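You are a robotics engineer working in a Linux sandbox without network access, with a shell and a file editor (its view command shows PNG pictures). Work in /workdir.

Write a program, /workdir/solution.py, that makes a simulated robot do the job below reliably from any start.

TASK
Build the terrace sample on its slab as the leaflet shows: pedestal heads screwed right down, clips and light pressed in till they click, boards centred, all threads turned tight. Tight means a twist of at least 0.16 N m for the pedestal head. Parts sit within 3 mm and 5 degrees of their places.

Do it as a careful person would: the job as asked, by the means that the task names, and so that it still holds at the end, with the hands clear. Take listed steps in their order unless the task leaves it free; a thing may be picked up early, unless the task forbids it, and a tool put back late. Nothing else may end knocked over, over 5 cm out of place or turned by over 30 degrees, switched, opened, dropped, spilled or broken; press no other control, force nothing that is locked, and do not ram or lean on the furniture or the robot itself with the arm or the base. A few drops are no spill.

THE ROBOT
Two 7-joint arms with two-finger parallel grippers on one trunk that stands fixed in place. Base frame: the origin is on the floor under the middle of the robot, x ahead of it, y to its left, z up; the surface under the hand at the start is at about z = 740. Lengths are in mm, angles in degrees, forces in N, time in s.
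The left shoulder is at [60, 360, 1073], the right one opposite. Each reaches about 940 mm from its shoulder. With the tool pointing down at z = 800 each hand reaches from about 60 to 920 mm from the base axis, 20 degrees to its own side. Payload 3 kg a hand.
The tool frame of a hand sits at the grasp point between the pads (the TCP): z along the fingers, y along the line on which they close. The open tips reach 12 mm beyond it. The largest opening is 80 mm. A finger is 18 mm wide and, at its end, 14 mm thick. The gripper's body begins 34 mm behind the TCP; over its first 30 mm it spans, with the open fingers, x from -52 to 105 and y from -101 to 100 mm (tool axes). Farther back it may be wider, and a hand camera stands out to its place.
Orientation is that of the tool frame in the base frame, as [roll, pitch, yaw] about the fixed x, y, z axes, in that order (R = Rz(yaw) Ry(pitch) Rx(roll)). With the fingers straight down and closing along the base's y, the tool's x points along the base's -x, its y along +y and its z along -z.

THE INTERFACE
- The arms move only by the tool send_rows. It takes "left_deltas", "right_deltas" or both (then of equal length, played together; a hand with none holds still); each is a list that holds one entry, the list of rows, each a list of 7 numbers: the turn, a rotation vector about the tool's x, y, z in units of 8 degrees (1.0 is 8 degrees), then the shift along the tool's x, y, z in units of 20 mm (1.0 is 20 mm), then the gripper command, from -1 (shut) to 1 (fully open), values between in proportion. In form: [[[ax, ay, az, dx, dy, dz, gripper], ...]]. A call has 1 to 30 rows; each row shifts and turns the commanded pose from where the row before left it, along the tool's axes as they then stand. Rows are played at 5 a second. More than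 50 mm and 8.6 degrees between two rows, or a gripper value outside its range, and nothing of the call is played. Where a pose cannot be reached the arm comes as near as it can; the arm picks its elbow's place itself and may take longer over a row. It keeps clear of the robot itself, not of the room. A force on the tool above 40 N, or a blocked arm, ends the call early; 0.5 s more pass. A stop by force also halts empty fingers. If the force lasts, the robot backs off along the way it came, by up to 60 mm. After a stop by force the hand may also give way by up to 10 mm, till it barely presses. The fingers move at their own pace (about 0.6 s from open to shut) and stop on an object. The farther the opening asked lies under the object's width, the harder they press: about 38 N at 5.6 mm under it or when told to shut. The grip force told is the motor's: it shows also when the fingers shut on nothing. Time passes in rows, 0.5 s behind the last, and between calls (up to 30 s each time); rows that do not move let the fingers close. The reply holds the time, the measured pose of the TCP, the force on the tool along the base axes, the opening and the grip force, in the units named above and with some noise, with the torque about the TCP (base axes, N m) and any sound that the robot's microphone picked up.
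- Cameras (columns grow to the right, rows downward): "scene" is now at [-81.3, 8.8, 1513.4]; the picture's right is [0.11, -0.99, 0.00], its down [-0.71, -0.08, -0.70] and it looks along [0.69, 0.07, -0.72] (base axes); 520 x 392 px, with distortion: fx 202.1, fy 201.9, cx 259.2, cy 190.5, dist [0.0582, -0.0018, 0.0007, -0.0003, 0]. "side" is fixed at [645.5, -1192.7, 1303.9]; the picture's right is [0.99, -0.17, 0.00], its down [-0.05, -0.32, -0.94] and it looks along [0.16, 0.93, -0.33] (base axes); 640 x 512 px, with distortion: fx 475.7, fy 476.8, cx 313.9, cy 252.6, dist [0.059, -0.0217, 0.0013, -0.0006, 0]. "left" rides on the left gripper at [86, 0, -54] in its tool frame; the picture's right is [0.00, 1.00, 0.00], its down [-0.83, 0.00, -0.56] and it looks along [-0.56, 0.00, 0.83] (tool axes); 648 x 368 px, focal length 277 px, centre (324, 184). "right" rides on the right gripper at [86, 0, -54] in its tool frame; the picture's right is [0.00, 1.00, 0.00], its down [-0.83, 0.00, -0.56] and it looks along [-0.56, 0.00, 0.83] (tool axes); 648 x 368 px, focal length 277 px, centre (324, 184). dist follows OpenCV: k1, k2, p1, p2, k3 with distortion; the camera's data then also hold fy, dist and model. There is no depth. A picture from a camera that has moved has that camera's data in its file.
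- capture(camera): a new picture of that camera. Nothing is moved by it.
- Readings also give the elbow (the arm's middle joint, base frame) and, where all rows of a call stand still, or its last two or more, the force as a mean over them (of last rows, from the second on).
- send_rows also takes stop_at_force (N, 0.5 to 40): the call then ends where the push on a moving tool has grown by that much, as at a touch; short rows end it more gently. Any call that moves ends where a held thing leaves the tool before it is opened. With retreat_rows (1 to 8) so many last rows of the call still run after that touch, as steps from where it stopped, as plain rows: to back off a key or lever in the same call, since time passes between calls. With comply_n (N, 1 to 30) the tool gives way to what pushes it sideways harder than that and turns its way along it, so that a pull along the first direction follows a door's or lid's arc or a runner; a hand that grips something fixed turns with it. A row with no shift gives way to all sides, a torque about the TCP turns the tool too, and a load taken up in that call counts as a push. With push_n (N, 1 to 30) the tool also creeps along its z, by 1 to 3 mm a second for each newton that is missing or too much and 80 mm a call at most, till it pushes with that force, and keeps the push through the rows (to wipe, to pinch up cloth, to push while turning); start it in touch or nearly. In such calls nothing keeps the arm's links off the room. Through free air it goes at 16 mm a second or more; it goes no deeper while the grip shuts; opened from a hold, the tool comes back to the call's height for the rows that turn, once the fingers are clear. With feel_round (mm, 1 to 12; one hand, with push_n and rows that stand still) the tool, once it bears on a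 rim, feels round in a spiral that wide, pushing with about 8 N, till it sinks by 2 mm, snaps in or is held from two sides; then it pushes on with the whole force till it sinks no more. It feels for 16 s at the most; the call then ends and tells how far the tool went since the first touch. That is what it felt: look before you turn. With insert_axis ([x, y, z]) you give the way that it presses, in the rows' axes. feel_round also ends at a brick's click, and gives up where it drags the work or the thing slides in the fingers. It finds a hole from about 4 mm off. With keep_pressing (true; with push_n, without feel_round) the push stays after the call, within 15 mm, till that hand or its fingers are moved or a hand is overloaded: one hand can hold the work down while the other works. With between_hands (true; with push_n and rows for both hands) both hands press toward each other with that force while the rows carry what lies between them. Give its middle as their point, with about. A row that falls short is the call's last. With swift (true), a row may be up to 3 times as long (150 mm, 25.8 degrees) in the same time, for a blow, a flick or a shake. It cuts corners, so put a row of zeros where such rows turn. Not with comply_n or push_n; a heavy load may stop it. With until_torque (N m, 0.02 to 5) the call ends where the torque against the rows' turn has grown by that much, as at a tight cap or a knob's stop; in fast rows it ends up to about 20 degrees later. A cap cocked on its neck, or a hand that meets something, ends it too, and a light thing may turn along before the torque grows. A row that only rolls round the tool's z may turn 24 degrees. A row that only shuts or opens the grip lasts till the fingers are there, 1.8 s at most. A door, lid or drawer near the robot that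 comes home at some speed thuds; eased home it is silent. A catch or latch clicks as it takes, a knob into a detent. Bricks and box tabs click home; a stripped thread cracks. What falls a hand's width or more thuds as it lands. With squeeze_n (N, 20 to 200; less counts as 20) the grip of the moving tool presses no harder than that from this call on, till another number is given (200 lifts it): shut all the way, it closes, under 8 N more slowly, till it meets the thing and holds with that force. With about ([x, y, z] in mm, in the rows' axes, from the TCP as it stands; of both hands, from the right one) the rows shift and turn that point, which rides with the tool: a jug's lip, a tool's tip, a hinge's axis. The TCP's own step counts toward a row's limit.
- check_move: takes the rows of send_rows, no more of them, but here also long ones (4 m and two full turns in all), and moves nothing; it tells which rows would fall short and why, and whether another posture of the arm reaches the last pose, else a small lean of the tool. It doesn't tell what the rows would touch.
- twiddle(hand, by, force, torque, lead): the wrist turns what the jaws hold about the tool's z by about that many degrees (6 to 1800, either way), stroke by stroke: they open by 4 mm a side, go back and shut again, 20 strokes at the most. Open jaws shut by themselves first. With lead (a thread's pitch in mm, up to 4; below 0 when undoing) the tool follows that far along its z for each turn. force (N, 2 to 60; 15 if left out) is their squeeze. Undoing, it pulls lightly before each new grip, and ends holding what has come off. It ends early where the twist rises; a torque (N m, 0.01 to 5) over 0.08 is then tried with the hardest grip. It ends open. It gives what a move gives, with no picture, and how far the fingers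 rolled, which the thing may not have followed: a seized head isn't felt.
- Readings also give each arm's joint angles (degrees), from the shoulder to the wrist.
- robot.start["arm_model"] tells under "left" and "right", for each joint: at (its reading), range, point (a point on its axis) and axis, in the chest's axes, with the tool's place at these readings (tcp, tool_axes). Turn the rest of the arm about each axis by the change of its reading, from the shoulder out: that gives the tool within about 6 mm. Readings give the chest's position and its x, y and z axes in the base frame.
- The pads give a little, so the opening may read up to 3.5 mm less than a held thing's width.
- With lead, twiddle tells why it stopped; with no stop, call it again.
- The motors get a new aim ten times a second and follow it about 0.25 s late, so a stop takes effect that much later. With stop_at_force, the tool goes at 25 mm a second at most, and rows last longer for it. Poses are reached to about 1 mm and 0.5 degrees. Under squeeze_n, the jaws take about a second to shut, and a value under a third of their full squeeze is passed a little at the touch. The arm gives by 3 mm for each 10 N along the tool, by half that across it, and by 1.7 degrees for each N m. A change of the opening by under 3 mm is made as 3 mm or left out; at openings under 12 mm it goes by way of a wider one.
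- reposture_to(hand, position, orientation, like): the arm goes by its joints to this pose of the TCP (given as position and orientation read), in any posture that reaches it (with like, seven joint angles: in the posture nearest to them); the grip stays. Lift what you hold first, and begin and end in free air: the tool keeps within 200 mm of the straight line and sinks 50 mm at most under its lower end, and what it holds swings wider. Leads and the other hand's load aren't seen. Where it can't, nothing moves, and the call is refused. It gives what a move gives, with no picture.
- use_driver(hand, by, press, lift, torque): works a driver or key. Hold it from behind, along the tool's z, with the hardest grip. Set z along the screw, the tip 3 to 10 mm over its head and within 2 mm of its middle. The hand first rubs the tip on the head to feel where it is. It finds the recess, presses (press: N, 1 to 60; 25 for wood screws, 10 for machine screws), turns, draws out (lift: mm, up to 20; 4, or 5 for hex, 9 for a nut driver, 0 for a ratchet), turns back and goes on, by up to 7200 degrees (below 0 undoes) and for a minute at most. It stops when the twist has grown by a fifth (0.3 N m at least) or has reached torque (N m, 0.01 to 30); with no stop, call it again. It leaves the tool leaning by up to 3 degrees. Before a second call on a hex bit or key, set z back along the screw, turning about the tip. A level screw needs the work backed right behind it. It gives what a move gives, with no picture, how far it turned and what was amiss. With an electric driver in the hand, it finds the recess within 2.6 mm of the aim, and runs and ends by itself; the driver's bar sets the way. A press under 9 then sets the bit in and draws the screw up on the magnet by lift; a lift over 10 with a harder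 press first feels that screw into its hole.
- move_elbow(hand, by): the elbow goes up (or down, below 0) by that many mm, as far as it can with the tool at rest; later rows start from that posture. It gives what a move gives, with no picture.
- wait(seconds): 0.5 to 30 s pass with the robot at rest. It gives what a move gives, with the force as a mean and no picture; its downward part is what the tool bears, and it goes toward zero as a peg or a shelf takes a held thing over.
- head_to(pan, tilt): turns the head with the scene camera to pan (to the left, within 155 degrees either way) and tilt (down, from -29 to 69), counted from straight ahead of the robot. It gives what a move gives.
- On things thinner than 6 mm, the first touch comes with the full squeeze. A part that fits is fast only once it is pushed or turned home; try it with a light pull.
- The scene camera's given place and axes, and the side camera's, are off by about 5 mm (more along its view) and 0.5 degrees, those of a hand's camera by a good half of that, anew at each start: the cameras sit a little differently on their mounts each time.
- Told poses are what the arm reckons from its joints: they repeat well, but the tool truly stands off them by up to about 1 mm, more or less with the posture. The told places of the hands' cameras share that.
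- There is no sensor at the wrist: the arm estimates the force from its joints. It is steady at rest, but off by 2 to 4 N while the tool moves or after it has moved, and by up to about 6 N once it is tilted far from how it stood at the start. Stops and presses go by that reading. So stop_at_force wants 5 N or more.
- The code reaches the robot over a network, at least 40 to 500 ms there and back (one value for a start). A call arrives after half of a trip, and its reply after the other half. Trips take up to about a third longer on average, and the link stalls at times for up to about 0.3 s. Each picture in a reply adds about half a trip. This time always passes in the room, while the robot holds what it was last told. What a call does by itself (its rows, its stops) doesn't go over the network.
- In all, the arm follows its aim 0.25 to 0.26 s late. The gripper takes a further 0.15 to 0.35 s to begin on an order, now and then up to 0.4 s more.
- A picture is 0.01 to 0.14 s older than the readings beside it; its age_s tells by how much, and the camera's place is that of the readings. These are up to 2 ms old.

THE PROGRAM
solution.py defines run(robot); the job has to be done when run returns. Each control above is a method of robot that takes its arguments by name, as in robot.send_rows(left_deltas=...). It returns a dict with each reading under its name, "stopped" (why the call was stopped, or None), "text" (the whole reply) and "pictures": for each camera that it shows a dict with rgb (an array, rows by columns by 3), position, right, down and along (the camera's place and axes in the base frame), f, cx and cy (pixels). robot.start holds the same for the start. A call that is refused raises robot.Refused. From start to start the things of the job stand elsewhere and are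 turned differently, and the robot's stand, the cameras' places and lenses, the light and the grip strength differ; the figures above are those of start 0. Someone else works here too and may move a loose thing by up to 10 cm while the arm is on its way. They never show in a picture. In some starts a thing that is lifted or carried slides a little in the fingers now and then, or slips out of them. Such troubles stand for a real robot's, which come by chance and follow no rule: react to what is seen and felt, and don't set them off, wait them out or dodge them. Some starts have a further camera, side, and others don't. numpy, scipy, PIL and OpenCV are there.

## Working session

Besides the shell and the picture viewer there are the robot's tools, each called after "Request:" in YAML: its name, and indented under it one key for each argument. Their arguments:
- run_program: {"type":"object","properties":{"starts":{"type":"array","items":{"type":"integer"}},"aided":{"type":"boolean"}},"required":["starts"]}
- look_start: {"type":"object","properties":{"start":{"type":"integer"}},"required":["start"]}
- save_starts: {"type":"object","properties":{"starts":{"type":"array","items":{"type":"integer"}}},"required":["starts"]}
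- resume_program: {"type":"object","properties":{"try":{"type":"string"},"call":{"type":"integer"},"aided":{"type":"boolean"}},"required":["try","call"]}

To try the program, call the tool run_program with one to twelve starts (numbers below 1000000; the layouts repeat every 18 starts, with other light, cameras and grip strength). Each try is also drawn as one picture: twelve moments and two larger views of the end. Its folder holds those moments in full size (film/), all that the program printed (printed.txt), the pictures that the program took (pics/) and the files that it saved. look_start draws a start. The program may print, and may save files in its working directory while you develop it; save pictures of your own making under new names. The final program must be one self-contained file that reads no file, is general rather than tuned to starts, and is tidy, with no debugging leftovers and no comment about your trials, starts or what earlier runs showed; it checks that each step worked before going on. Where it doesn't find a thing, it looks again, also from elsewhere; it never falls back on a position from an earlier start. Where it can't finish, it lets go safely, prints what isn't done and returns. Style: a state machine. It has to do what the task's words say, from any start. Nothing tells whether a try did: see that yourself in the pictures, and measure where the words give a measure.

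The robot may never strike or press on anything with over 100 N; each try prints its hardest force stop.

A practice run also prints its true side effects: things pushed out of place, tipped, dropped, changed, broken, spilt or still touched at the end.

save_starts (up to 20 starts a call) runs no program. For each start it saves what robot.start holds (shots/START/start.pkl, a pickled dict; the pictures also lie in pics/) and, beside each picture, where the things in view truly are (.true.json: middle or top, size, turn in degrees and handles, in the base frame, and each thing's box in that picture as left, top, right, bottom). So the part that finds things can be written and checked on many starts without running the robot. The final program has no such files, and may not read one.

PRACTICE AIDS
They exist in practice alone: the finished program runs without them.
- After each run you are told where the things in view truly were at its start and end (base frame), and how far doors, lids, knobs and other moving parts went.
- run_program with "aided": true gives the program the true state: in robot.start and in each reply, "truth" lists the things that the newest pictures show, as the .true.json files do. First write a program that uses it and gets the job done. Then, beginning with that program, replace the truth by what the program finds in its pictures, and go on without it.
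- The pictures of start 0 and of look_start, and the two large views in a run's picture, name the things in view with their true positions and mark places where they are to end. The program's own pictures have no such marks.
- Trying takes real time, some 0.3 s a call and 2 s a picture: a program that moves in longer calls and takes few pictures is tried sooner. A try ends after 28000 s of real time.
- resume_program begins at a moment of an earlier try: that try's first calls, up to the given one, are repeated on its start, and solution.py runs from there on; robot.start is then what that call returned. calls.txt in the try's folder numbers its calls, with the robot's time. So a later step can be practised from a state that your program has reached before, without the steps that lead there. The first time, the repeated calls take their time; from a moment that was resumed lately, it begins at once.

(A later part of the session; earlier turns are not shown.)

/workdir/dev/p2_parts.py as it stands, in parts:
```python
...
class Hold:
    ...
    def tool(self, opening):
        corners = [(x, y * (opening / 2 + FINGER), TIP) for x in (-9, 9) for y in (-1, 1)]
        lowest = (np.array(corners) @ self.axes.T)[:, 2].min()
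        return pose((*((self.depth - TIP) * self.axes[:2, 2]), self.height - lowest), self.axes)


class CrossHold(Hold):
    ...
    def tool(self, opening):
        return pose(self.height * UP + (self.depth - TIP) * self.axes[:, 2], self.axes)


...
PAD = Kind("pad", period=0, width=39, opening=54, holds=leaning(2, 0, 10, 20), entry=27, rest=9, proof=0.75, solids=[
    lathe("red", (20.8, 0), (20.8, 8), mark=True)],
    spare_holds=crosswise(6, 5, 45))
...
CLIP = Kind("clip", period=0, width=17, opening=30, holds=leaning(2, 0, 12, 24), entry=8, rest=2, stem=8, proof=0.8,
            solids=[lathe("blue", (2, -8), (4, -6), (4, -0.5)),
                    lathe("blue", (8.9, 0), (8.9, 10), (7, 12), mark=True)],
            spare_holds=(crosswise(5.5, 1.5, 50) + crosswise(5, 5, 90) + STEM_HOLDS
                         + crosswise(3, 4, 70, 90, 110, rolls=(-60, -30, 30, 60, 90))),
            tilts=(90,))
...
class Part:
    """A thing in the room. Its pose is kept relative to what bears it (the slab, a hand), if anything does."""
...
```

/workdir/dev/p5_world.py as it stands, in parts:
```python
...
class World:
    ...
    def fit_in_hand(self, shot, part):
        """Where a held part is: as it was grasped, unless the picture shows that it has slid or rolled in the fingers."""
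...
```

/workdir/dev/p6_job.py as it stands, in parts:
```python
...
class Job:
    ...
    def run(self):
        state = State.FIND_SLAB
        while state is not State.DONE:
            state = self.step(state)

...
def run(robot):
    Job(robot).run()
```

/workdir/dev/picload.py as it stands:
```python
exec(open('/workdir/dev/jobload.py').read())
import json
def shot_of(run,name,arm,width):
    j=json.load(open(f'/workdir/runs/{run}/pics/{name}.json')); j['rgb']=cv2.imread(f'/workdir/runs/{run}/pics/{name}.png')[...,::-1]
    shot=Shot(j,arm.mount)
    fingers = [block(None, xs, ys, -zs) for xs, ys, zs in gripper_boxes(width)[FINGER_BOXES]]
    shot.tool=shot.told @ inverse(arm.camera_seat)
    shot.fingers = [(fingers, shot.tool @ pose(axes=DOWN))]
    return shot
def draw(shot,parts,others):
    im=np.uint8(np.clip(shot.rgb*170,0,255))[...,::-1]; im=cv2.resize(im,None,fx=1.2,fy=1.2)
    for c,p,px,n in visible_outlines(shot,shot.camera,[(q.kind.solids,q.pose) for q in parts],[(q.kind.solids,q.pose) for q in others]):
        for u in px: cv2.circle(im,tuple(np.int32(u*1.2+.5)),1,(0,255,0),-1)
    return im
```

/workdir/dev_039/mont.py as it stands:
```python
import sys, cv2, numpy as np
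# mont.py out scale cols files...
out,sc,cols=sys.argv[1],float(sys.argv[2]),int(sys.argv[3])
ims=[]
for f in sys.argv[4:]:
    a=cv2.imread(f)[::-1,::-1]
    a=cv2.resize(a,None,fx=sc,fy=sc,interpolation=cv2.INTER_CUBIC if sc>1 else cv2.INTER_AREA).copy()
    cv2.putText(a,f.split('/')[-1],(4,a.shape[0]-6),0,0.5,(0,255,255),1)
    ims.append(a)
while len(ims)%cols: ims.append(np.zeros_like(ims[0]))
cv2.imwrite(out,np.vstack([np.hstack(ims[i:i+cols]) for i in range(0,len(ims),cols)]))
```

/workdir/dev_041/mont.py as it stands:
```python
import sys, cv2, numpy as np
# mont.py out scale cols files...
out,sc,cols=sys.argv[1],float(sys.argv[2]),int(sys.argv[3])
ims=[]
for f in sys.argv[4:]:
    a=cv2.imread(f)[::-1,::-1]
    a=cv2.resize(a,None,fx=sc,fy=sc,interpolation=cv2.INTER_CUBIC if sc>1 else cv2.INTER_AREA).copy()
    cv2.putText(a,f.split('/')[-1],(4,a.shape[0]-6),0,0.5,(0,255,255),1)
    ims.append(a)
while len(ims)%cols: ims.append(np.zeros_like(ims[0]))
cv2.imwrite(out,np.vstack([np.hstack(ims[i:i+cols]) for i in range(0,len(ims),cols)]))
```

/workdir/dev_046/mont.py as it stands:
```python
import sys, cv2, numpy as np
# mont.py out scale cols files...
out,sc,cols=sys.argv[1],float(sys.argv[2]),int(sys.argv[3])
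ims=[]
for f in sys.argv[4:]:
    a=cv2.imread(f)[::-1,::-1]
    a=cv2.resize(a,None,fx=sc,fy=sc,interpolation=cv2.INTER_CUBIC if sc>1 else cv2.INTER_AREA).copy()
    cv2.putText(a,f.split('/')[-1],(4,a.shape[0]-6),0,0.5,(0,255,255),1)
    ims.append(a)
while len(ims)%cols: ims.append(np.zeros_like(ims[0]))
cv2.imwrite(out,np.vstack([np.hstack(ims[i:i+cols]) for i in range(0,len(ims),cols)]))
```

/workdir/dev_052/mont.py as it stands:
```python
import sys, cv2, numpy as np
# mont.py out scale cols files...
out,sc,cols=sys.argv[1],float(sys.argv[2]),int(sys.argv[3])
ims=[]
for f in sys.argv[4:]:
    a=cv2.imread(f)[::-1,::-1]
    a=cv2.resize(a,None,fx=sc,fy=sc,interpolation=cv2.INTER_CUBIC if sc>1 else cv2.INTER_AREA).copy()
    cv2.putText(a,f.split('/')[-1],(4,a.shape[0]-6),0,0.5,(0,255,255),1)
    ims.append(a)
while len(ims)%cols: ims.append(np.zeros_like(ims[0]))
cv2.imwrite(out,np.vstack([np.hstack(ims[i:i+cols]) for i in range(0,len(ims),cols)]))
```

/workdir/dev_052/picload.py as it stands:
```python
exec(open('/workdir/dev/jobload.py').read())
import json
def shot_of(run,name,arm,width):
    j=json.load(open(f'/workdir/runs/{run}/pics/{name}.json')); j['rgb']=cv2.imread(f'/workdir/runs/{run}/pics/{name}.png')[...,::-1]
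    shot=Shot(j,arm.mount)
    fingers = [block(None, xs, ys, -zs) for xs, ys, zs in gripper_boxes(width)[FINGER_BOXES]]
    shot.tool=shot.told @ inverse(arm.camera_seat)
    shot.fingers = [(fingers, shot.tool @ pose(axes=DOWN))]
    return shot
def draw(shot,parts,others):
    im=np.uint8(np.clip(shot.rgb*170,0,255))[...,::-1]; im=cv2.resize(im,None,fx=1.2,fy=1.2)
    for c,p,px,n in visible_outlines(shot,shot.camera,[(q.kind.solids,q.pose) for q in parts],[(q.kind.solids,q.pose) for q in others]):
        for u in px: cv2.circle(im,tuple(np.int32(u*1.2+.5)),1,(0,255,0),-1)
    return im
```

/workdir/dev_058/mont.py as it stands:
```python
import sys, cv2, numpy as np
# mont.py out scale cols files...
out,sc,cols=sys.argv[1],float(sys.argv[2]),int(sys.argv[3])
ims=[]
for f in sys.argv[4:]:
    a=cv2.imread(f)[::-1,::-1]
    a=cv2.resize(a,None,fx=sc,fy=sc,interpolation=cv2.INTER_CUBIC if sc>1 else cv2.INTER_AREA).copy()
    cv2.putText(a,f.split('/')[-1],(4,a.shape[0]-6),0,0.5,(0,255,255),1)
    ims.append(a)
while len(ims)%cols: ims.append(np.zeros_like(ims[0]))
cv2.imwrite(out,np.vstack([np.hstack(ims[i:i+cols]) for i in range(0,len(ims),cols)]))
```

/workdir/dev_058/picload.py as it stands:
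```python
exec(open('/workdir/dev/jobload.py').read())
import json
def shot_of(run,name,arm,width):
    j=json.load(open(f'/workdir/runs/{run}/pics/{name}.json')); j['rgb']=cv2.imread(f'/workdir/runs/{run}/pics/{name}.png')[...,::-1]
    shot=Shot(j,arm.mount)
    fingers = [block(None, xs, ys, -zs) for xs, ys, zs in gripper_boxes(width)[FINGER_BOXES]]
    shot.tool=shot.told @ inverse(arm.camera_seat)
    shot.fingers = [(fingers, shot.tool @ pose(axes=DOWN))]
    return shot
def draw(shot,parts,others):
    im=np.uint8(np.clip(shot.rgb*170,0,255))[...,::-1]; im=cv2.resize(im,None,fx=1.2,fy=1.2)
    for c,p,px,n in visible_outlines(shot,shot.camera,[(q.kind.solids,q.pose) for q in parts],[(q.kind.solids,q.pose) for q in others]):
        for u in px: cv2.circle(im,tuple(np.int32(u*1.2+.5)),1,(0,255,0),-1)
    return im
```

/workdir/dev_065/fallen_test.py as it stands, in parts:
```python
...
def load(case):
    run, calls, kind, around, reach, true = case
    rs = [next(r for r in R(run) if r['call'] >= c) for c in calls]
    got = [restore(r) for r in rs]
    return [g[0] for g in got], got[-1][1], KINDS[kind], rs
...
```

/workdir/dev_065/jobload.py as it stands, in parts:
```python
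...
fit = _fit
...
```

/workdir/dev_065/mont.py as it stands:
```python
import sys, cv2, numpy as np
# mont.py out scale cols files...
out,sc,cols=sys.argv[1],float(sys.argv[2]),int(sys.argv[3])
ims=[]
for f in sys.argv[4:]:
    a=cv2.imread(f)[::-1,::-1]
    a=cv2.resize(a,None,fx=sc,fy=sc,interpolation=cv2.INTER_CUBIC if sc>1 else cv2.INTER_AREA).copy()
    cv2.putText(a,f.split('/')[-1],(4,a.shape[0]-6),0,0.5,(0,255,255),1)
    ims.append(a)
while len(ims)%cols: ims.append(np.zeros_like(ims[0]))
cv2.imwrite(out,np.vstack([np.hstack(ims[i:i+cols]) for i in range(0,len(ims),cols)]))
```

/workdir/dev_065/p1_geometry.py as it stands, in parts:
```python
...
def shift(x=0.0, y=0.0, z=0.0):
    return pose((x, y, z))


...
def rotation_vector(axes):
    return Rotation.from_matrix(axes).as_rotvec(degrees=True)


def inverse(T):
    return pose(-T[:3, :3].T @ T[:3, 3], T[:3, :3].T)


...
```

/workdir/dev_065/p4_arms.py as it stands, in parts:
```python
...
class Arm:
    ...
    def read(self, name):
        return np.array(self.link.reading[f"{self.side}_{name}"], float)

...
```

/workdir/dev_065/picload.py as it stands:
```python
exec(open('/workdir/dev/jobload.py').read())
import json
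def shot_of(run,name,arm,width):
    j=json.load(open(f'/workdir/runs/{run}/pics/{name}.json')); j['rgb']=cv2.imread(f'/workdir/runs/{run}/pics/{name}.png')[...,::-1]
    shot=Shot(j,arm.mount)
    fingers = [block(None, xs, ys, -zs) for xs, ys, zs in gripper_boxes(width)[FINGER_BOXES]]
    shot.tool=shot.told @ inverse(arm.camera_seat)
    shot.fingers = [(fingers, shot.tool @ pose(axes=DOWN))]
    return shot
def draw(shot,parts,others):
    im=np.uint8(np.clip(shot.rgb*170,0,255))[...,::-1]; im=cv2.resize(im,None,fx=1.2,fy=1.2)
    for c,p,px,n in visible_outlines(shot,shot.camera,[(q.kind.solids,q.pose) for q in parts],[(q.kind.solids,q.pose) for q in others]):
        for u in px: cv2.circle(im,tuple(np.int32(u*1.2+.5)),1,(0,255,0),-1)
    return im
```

```bash
cd /workdir && cat > dev/atwait.py <<'EOF'
"""atwait.py RUN:k[:before:after] ... montage of the captures before/after the k-th wait"""
import sys, glob, os, subprocess
sel = []
for a in sys.argv[1:]:
    run, k, *r = a.split(':'); before, after = map(int, r or (1, 1))
    calls = [l.split() for l in open(f'/workdir/runs/{run}/calls.txt')]
    files = sorted((f for f in glob.glob(f'/workdir/runs/{run}/pics/*.png') if '/000_' not in f), key=lambda f: int(os.path.basename(f).split('_')[0]))
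    i = [i for i, c in enumerate(calls) if c[-1] == 'wait'][int(k)]
    n = sum(c[-1] == 'capture' for c in calls[:i])
    print(run, ' '.join(f'{c[0]}:{c[1]}:{c[-1][:4]}' for c in calls[i - 12:i + 4]))
    sel += files[n - before:n + after]
subprocess.run(['python3', '/workdir/dev/mont.py', '/workdir/tmp/v.png', os.environ.get('S', '0.75'), os.environ.get('C', '3'), *sel])
EOF
python3 dev/atwait.py 065_start281:0:2:1 065_start292:0:2:1 065_start279:0:1:2 065_start311:0:1:2
```

```text
065_start281 280:535.1:send 281:536.6:send 282:538.5:send 283:540.0:send 284:543.5:send 285:543.7:capt 286:544.8:send 287:546.1:send 288:548.4:send 289:551.3:send 290:552.6:send 291:554.3:send 292:556.0:wait 293:557.9:send 294:559.2:send 295:559.4:capt
065_start292 274:506.2:send 275:507.7:send 276:509.4:send 277:510.9:send 278:514.5:send 279:514.6:capt 280:515.7:send 281:516.9:send 282:518.7:send 283:521.5:send 284:522.9:send 285:524.5:send 286:526.2:wait 287:528.0:send 288:529.3:send 289:529.5:capt
065_start279 249:464.8:send 250:465.6:send 251:466.8:send 252:467.9:send 253:470.1:send 254:470.2:capt 255:473.3:send 256:473.4:capt 257:475.5:send 258:476.3:send 259:477.7:send 260:479.3:send 261:480.9:wait 262:482.3:send 263:485.1:send 264:485.2:capt
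065_start311 199:372.1:send 200:373.2:send 201:374.8:send 202:376.1:send 203:381.1:send 204:381.2:capt 205:385.7:send 206:385.7:capt 207:387.8:send 208:388.6:send 209:390.0:send 210:391.5:send 211:393.1:wait 212:394.4:send 213:398.6:send 214:398.7:capt
```

View /workdir/tmp/v.png

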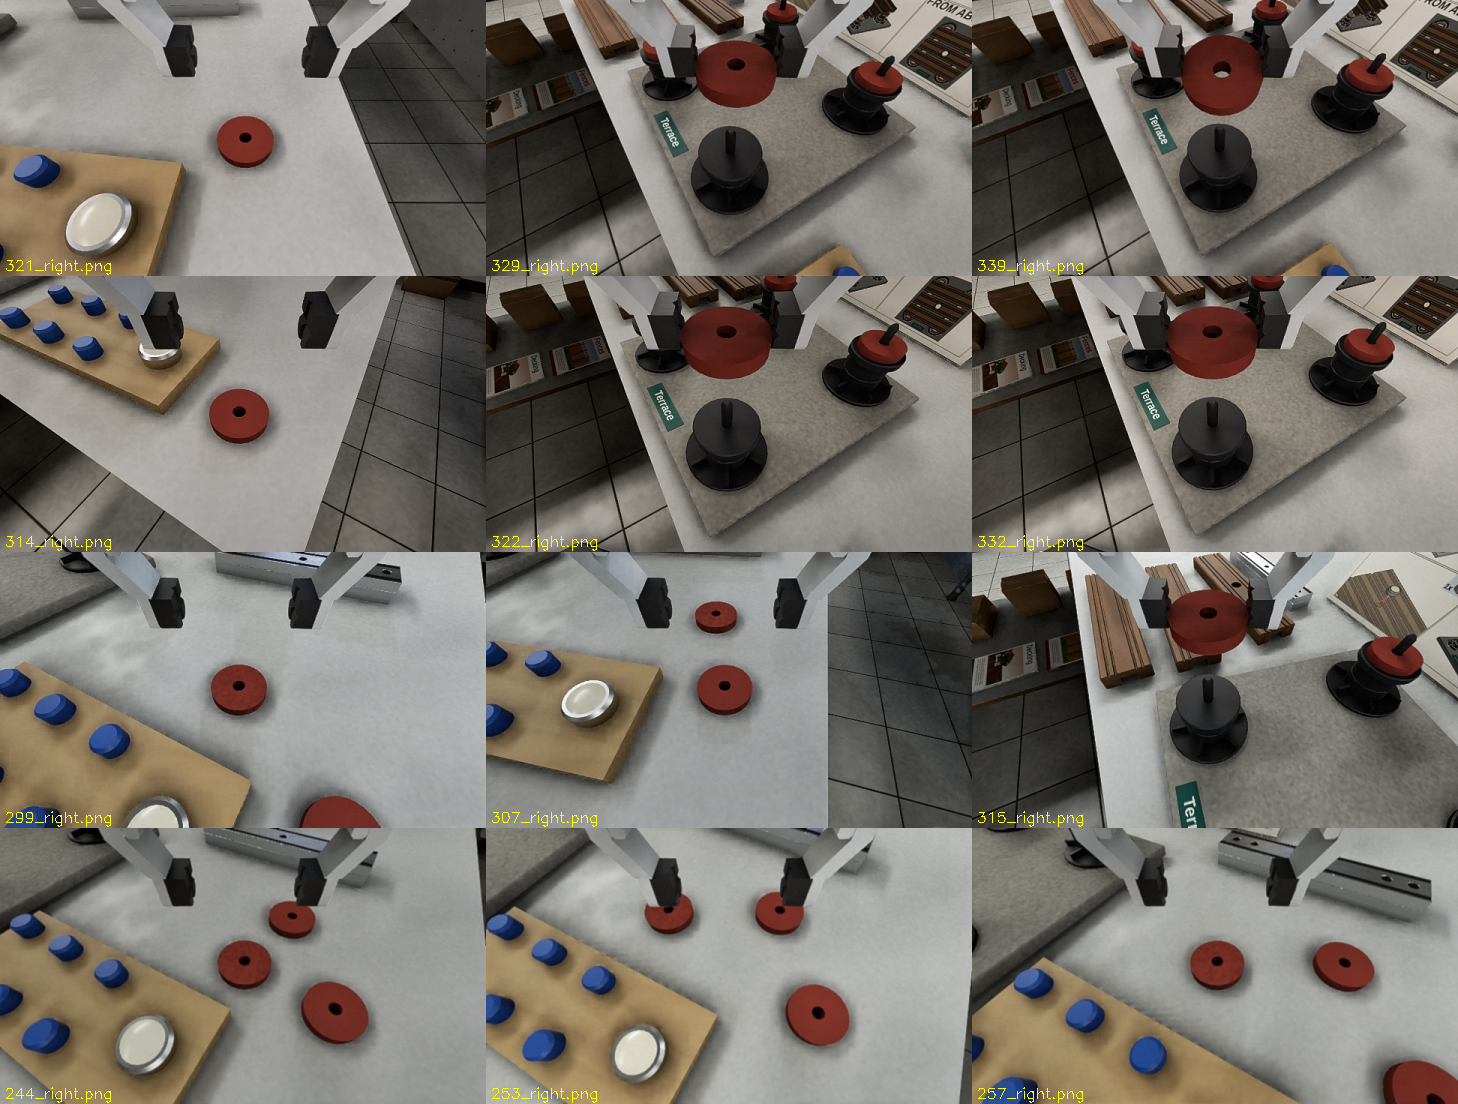

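```bash
cd /workdir && cat > tmp/inhand.py <<'EOF'
exec(open('/workdir/dev/picload.py').read())
import os
job = load('059_start274',311,'DRAG')
arms = {a.side: a for a in job.arms}
for a in job.arms: a.mount = np.eye(4)
ims=[]
for run in sys.argv[1:]:
  for f in sorted(glob.glob(f'/workdir/runs/{run}/pics/*.png')):
    name = os.path.basename(f)[:-4]; side = name.split('_')[1]
    if side not in arms: continue
    im = cv2.imread(f)[...,::-1].astype(float); p = im[368-115:368-105, 315:333].mean((0,1))
    p2 = im[368-90:368-80, 318:330].mean((0,1))
    for kind, ok in ((PAD, p[0] > 2*p[1]), (CLIP, p2[2] > 2*p2[0])):
        if not ok: continue
        sh = shot_of(run, name, arms[side], kind.width)
        P = sh.tool @ inverse(kind.holds[0].tool(kind.opening))
        old = job.world.__class__().fit_in_hand(sh, Part(kind, P))
        best = max((fit([sh], Part(kind, P @ shift(x, 0, z)), [], (4,0.5,4,0.5,8,0), 14) for x in (-6,0,6) for z in (0,-5)), key=lambda r: r.share)
        d = inverse(P) @ best.pose
        r0 = fit([sh], Part(kind, old), [], (.01,.01,.01,0,0,0), 2)
        print(run, name, kind.name, 'old', (inverse(P) @ old)[:3,3], '%.2f' % r0.share, 'free', d[:3,3], rotation_vector(d[:3,:3]), '%.2f' % best.share)
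EOF
python3 tmp/inhand.py 065_start292 065_start281 065_start282 065_start288 058_start271
```

```text
065_start292 249_right pad old [-1.8  0.4  6. ] 1.00 free [-1.6  0.4  5.8] [ 0.1 -2.4 -0. ] 1.00
065_start292 266_left pad old [ 3.1 -0.9 -5. ] 0.84 free [ 5.6 -0.8 -7. ] [-0.3 -1.5  0. ] 0.97
065_start292 286_right pad old [-2.   0.4  3.5] 1.00 free [-1.9  0.4  3.4] [ 0.3 -2.   0. ] 1.00
065_start292 304_right pad old [-1.7  0.3  4.5] 1.00 free [-1.8  0.4  4.5] [ 0.1 -1.6 -0. ] 1.00
065_start292 322_right pad old [-2.2  0.3  3.6] 1.00 free [-2.3  0.4  3.7] [ 0.3 -1.8 -0. ] 1.00
065_start292 332_right pad old [-2.3  0.3  3.7] 1.00 free [-2.3  0.4  3.7] [ 0.2 -2.  -0. ] 1.00
065_start292 364_right pad old [-2.2  0.4  3.7] 1.00 free [-1.9  0.4  3.5] [ 0.3 -2.7 -0. ] 1.00
065_start292 380_right pad old [ 1.9  0.3 -1.9] 0.52 free [-0.3  0.4  4.1] [  0.1 -12.5  -0. ] 1.00
065_start292 456_left clip old [ 1.6 -0.8 -2.4] 0.92 free [ 3.2 -0.9 -3.5] [ 0.  2. -0.] 1.00
065_start292 478_left clip old [ 0.4 -0.6 -3. ] 0.81 free [ 2.  -0.8 -4.2] [0.1 1.7 0. ] 0.93
065_start292 503_right clip old [0. 0. 0.] 0.00 free [-5.2  0.3  8.1] [-0.   2.4  0. ] 0.50
065_start292 526_right clip old [-0.3  0.1  6.3] 0.61 free [-3.7  0.3  8.2] [-0.   2.2  0. ] 0.61
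065_start292 549_right clip old [0. 0. 0.] 0.00 free [-4.3  0.3  8. ] [-0.1  2.3  0. ] 0.60
065_start292 574_left clip old [ 1.8 -0.7 -4. ] 0.90 free [ 2.6 -0.8 -4.5] [0.  2.2 0. ] 0.93
065_start281 255_right pad old [ 0.3 -3.1  0.6] 0.63 free [ 4.1 -4.  -2.2] [ 0.5 -2.5  0. ] 0.97
065_start281 272_left pad old [ 2.6  0.7 -5.5] 0.87 free [ 4.   0.8 -6.6] [ 0.1 -1.7 -0. ] 0.94
065_start281 292_right pad old [ 1.7 -3.5 -1.1] 0.70 free [ 3.7 -4.1 -2.5] [ 0.4 -2.1  0. ] 0.95
065_start281 311_right pad old [-0.4 -2.8 -0.3] 0.57 free [ 4.6 -3.9 -4.1] [ 0.2 -3.3  0. ] 0.89
065_start281 329_right pad old [ 1.6 -3.7 -3.8] 0.70 free [ 3.1 -4.1 -5. ] [ 0.3 -2.1  0. ] 0.96
065_start281 339_right pad old [0. 0. 0.] 0.07 free [ 2.7 -4.3 -5.5] [ -0.  -20.2  -0. ] 0.93
065_start281 371_right pad old [0. 0. 0.] 0.07 free [-0.1 -4.1 -3.2] [ -0.2 -15.1  -0. ] 0.94
065_start281 387_right pad old [0. 0. 0.] 0.24 free [ 6.6 -4.  -8.3] [  0.2 -18.5   0. ] 0.91
065_start281 443_left clip old [ 0.2  0.5 -4.2] 0.82 free [ 0.9  0.7 -4.8] [-0.1  2.9 -0. ] 0.93
065_start281 466_left clip old [-0.2  0.4 -3. ] 0.85 free [ 0.3  0.6 -3.4] [-0.   3.2 -0. ] 0.96
065_start281 492_right clip old [0. 0. 0.] 0.00 free [ 4.4  0.5 -9.4] [-0.  22.3  0. ] 0.30
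065_start281 517_right clip old [0. 0. 0.] 0.00 free [-5.2 -0.1  3. ] [ 0.  -5.5  0. ] 0.22
065_start281 564_right clip old [0. 0. 0.] 0.00 free [  3.8   0.5 -10. ] [-0. 24. -0.] 0.31
065_start282 249_right pad old [ 2.7 -0.1 -6.8] 0.85 free [ 5.3 -0.1 -8.8] [ 0.1 -3.  -0. ] 1.00
065_start282 266_left pad old [-0.4 -0.8  0.7] 0.97 free [ 0.7 -0.9 -0.1] [ 0.3 -2.1  0. ] 1.00
065_start282 287_right pad old [ 2.2 -0.3 -4.5] 0.82 free [ 5.  -0.2 -6.7] [-0.2 -2.3 -0. ] 1.00
065_start282 328_right pad old [ 2.8 -0.5 -4.8] 0.84 free [ 5.6 -0.3 -7. ] [ 0.  -2.4  0. ] 1.00
065_start282 347_right pad old [ 1.8 -0.4 -5.6] 0.83 free [ 5.  -0.2 -8.1] [ 0.2 -1.9  0. ] 1.00
065_start282 405_left clip old [-0.5 -0.8  0.4] 0.85 free [-1.7 -0.9  1.2] [0.1 2.8 0. ] 1.00
065_start282 428_left clip old [-0.8 -1.  -0.4] 0.82 free [-2.2 -1.1  0.5] [ 0.   2.7 -0. ] 0.97
065_start282 476_right clip old [ 1.9 -0.1 -6.1] 0.82 free [ 3.  -0.2 -6.8] [0.  2.1 0. ] 0.96
065_start282 500_left clip old [-0.9 -0.8  0.2] 0.81 free [-2.6 -1.   1.2] [ 0.1  2.8 -0. ] 1.00
065_start288 259_right pad old [ 1.2  1.2 -1.6] 0.91 free [ 3.3  1.4 -3.3] [ 0.4 -1.8 -0. ] 1.00
065_start288 276_left pad old [ 1.3 -2.4  0.4] 0.74 free [ 4.  -3.  -1.6] [ 0.2 -2.  -0. ] 0.96
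065_start288 288_right pad old [0. 0. 0.] 0.00 free [ 4.7  0.2 -9. ] [ 0.1 22.6  0. ] 0.35
065_start288 296_right pad old [ 0.8  0.9 -0.6] 0.89 free [ 2.8  1.1 -2.2] [-0.2 -2.  -0. ] 1.00
065_start288 315_right pad old [ 1.1  1.1 -0.7] 0.88 free [ 3.7  1.2 -2.7] [-0.2 -2.4 -0. ] 1.00
065_start288 333_right pad old [ 1.3  1.  -1.2] 0.89 free [ 3.3  1.3 -2.7] [-0.  -1.3  0. ] 1.00
065_start288 391_left clip old [0. 0. 0.] 0.18 free [ 0.8 -2.9  1.3] [ 0.1  1.8 -0. ] 0.75
065_start288 424_right clip old [0. 0. 0.] 0.00 free [ 5.4  0.1 -6.4] [-0.  -2.6 -0. ] 0.19
065_start288 439_left clip old [0. 0. 0.] 0.00 free [ 6.5 -2.5 -1.6] [ 0.2 -6.6  0. ] 0.52
065_start288 560_left clip old [0. 0. 0.] 0.00 free [ 6.2 -2.4 -1.4] [ 0.2 -7.5 -0. ] 0.48
065_start288 678_left clip old [0. 0. 0.] 0.00 free [ 4.9 -2.7 -2.7] [ 0.2 -7.4  0. ] 0.64
065_start288 767_left clip old [0. 0. 0.] 0.00 free [ 6.1 -2.6 -3.3] [ 0.2 -7.9 -0. ] 0.59
065_start288 826_left clip old [0. 0. 0.] 0.14 free [ 5.5 -2.5 -1.9] [ 0.2 -6.4 -0. ] 0.55
065_start288 974_left clip old [0. 0. 0.] 0.00 free [ 3.3 -2.9 -2.4] [ 0.2 -2.9  0. ] 0.61
058_start271 339_right pad old [-1.9 -2.5 -0.3] 0.99 free [-1.4 -2.6 -0.7] [ 0.1 -2.3  0. ] 1.00
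058_start271 356_left pad old [-1.6 -0.6 -2. ] 0.90 free [-0.3 -0.7 -3.1] [ 0.3 -3.2 -0. ] 0.97
058_start271 376_right pad old [-2.5 -2.5 -1.5] 0.92 free [-2.  -2.6 -1.8] [-0.  -2.4  0. ] 0.99
058_start271 394_right pad old [-1.9 -2.3 -0.8] 0.83 free [-1.  -2.6 -1.5] [-0.  -2.4  0. ] 1.00
058_start271 412_right pad old [-2.3 -2.4  1. ] 0.96 free [-2.2 -2.5  0.9] [ 0.  -2.2 -0. ] 0.96
058_start271 471_left clip old [-1.2 -0.6  0.6] 0.79 free [-3.1 -0.7  1.7] [0.  2.4 0. ] 0.96
058_start271 496_left clip old [-1.2 -0.7 -0.5] 0.81 free [-2.8 -0.8  0.5] [ 0.   2.6 -0. ] 0.96
058_start271 547_right clip old [0. 0. 0.] 0.00 free [-4.6 -2.4  0.7] [0.2 2.7 0. ] 0.74
058_start271 570_right clip old [0. 0. 0.] 0.25 free [-5.1 -2.3  2.1] [0.1 1.1 0. ] 0.84
```

```bash
cd /workdir && ls && ls dev runs | head -120 && wc -l dev/p*.py && diff -r dev dev_065 -x '__pycache__' | head -150
```

```text
__pycache__
dev
dev_012
dev_013
dev_021
dev_026
dev_030
dev_039
dev_041
dev_046
dev_052
dev_058
dev_065
pics
runs
shots
solution.py
solution_036.py
solution_039.py
solution_041.py
solution_046.py
solution_058.py
solution_065.py
start0
tmp
dev:
atwait.py
audit.py
build.py
caps.sh
dbg.py
e1.py
e2.py
e3.py
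e4.py
e5.py
e6.py
e7.py
e8.py
ed.py
ends.py
fallen_cases.txt
fallen_test.py
geo.py
jobload.py
l2.sh
lg.sh
lib0.py
lib1.py
ls.sh
mock.py
mockall.sh
mont.py
offs.py
p1_geometry.py
p2_parts.py
p3_vision.py
p4_arms.py
p5_world.py
p6_job.py
picload.py
replay.py
show.py
vis0.py
w_log.py

runs:
002_start0
003_start0
004_start0
005_start0
005_start6
006_start0
007_start0
008_start0
008_start4
008_start6
009_start0
009_start4
009_start6
010_start1
010_start13
010_start4
011_start1
011_start13
011_start2
011_start3
012_start14
012_start16
012_start4
012_start5
012_start7
012_start8
013_start10
013_start11
013_start12
013_start14
013_start15
013_start16
013_start17
013_start9
014_start9
015_start9
016_start9
017_start9
018_start9
019_start9
020_start9
021_start9
022_start108
022_start109
022_start110
022_start111
022_start112
022_start113
022_start114
022_start115
023_start9
024_start9
025_start9
026_start116
026_start117
026_start118
026_start119
026_start120
026_start121
026_start122
026_start123
026_start124
026_start125
027_start121
028_start119
029_start119
030_start119
031_start121
032_start119
033_start119
034_start9
035_start9
036_start200
036_start201
036_start202
036_start203
036_start204
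036_start205
   86 dev/p1_geometry.py
  263 dev/p2_parts.py
  316 dev/p3_vision.py
  197 dev/p4_arms.py
  290 dev/p5_world.py
  806 dev/p6_job.py
   14 dev/picload.py
 1972 total
Only in dev: atwait.py
diff -r -x __pycache__ dev/p2_parts.py dev_065/p2_parts.py
120,122d119
<     def turned_over(self, place):
<         return place @ shift(z=self.size[2]) @ spin("x", 180)
< 
diff -r -x __pycache__ dev/p5_world.py dev_065/p5_world.py
144,149d143
<     def shows_stem(self, shot, place):
<         """Whether a clip with an upright one's outline is upside down: its stem then shades what is else an even top."""
<         top = np.array([lathe(None, (radius, CLIP.size[2])).points for radius in (3, 4.5)])
<         light = shot.sample(cv2.GaussianBlur(shot.rgb.mean(2), (0, 0), 0.7), apply(place, top), outside=0)
<         return light.std() >= 0.08 * light.mean()
< 
190,193d183
<         place = guesses[0].pose
<         if kind is CLIP and abs(place[2, 2]) > 0.8:
<             upright = place if place[2, 2] > 0 else kind.turned_over(place)
<             place = kind.turned_over(upright) if all(self.shows_stem(shot, upright) for shot in shots) else upright
195c185
<         result = max((self.fit_freely(shots, kind, place @ shift(x)) for x in shifts), key=Fit.support)
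---
>         result = max((self.fit_freely(shots, kind, guesses[0].pose @ shift(x)) for x in shifts), key=Fit.support)
diff -r -x __pycache__ dev/p6_job.py dev_065/p6_job.py
366,367d365
<         elif kind is CLIP and world.shows_stem(shot, part.pose):
<             raise self.lose(part, "stands upside down")
517c515
<         actual = part.pose if plan.by_stem else kind.turned_over(part.pose)
---
>         actual = part.pose if plan.by_stem else part.pose @ shift(z=kind.size[2]) @ spin("x", 180)
```

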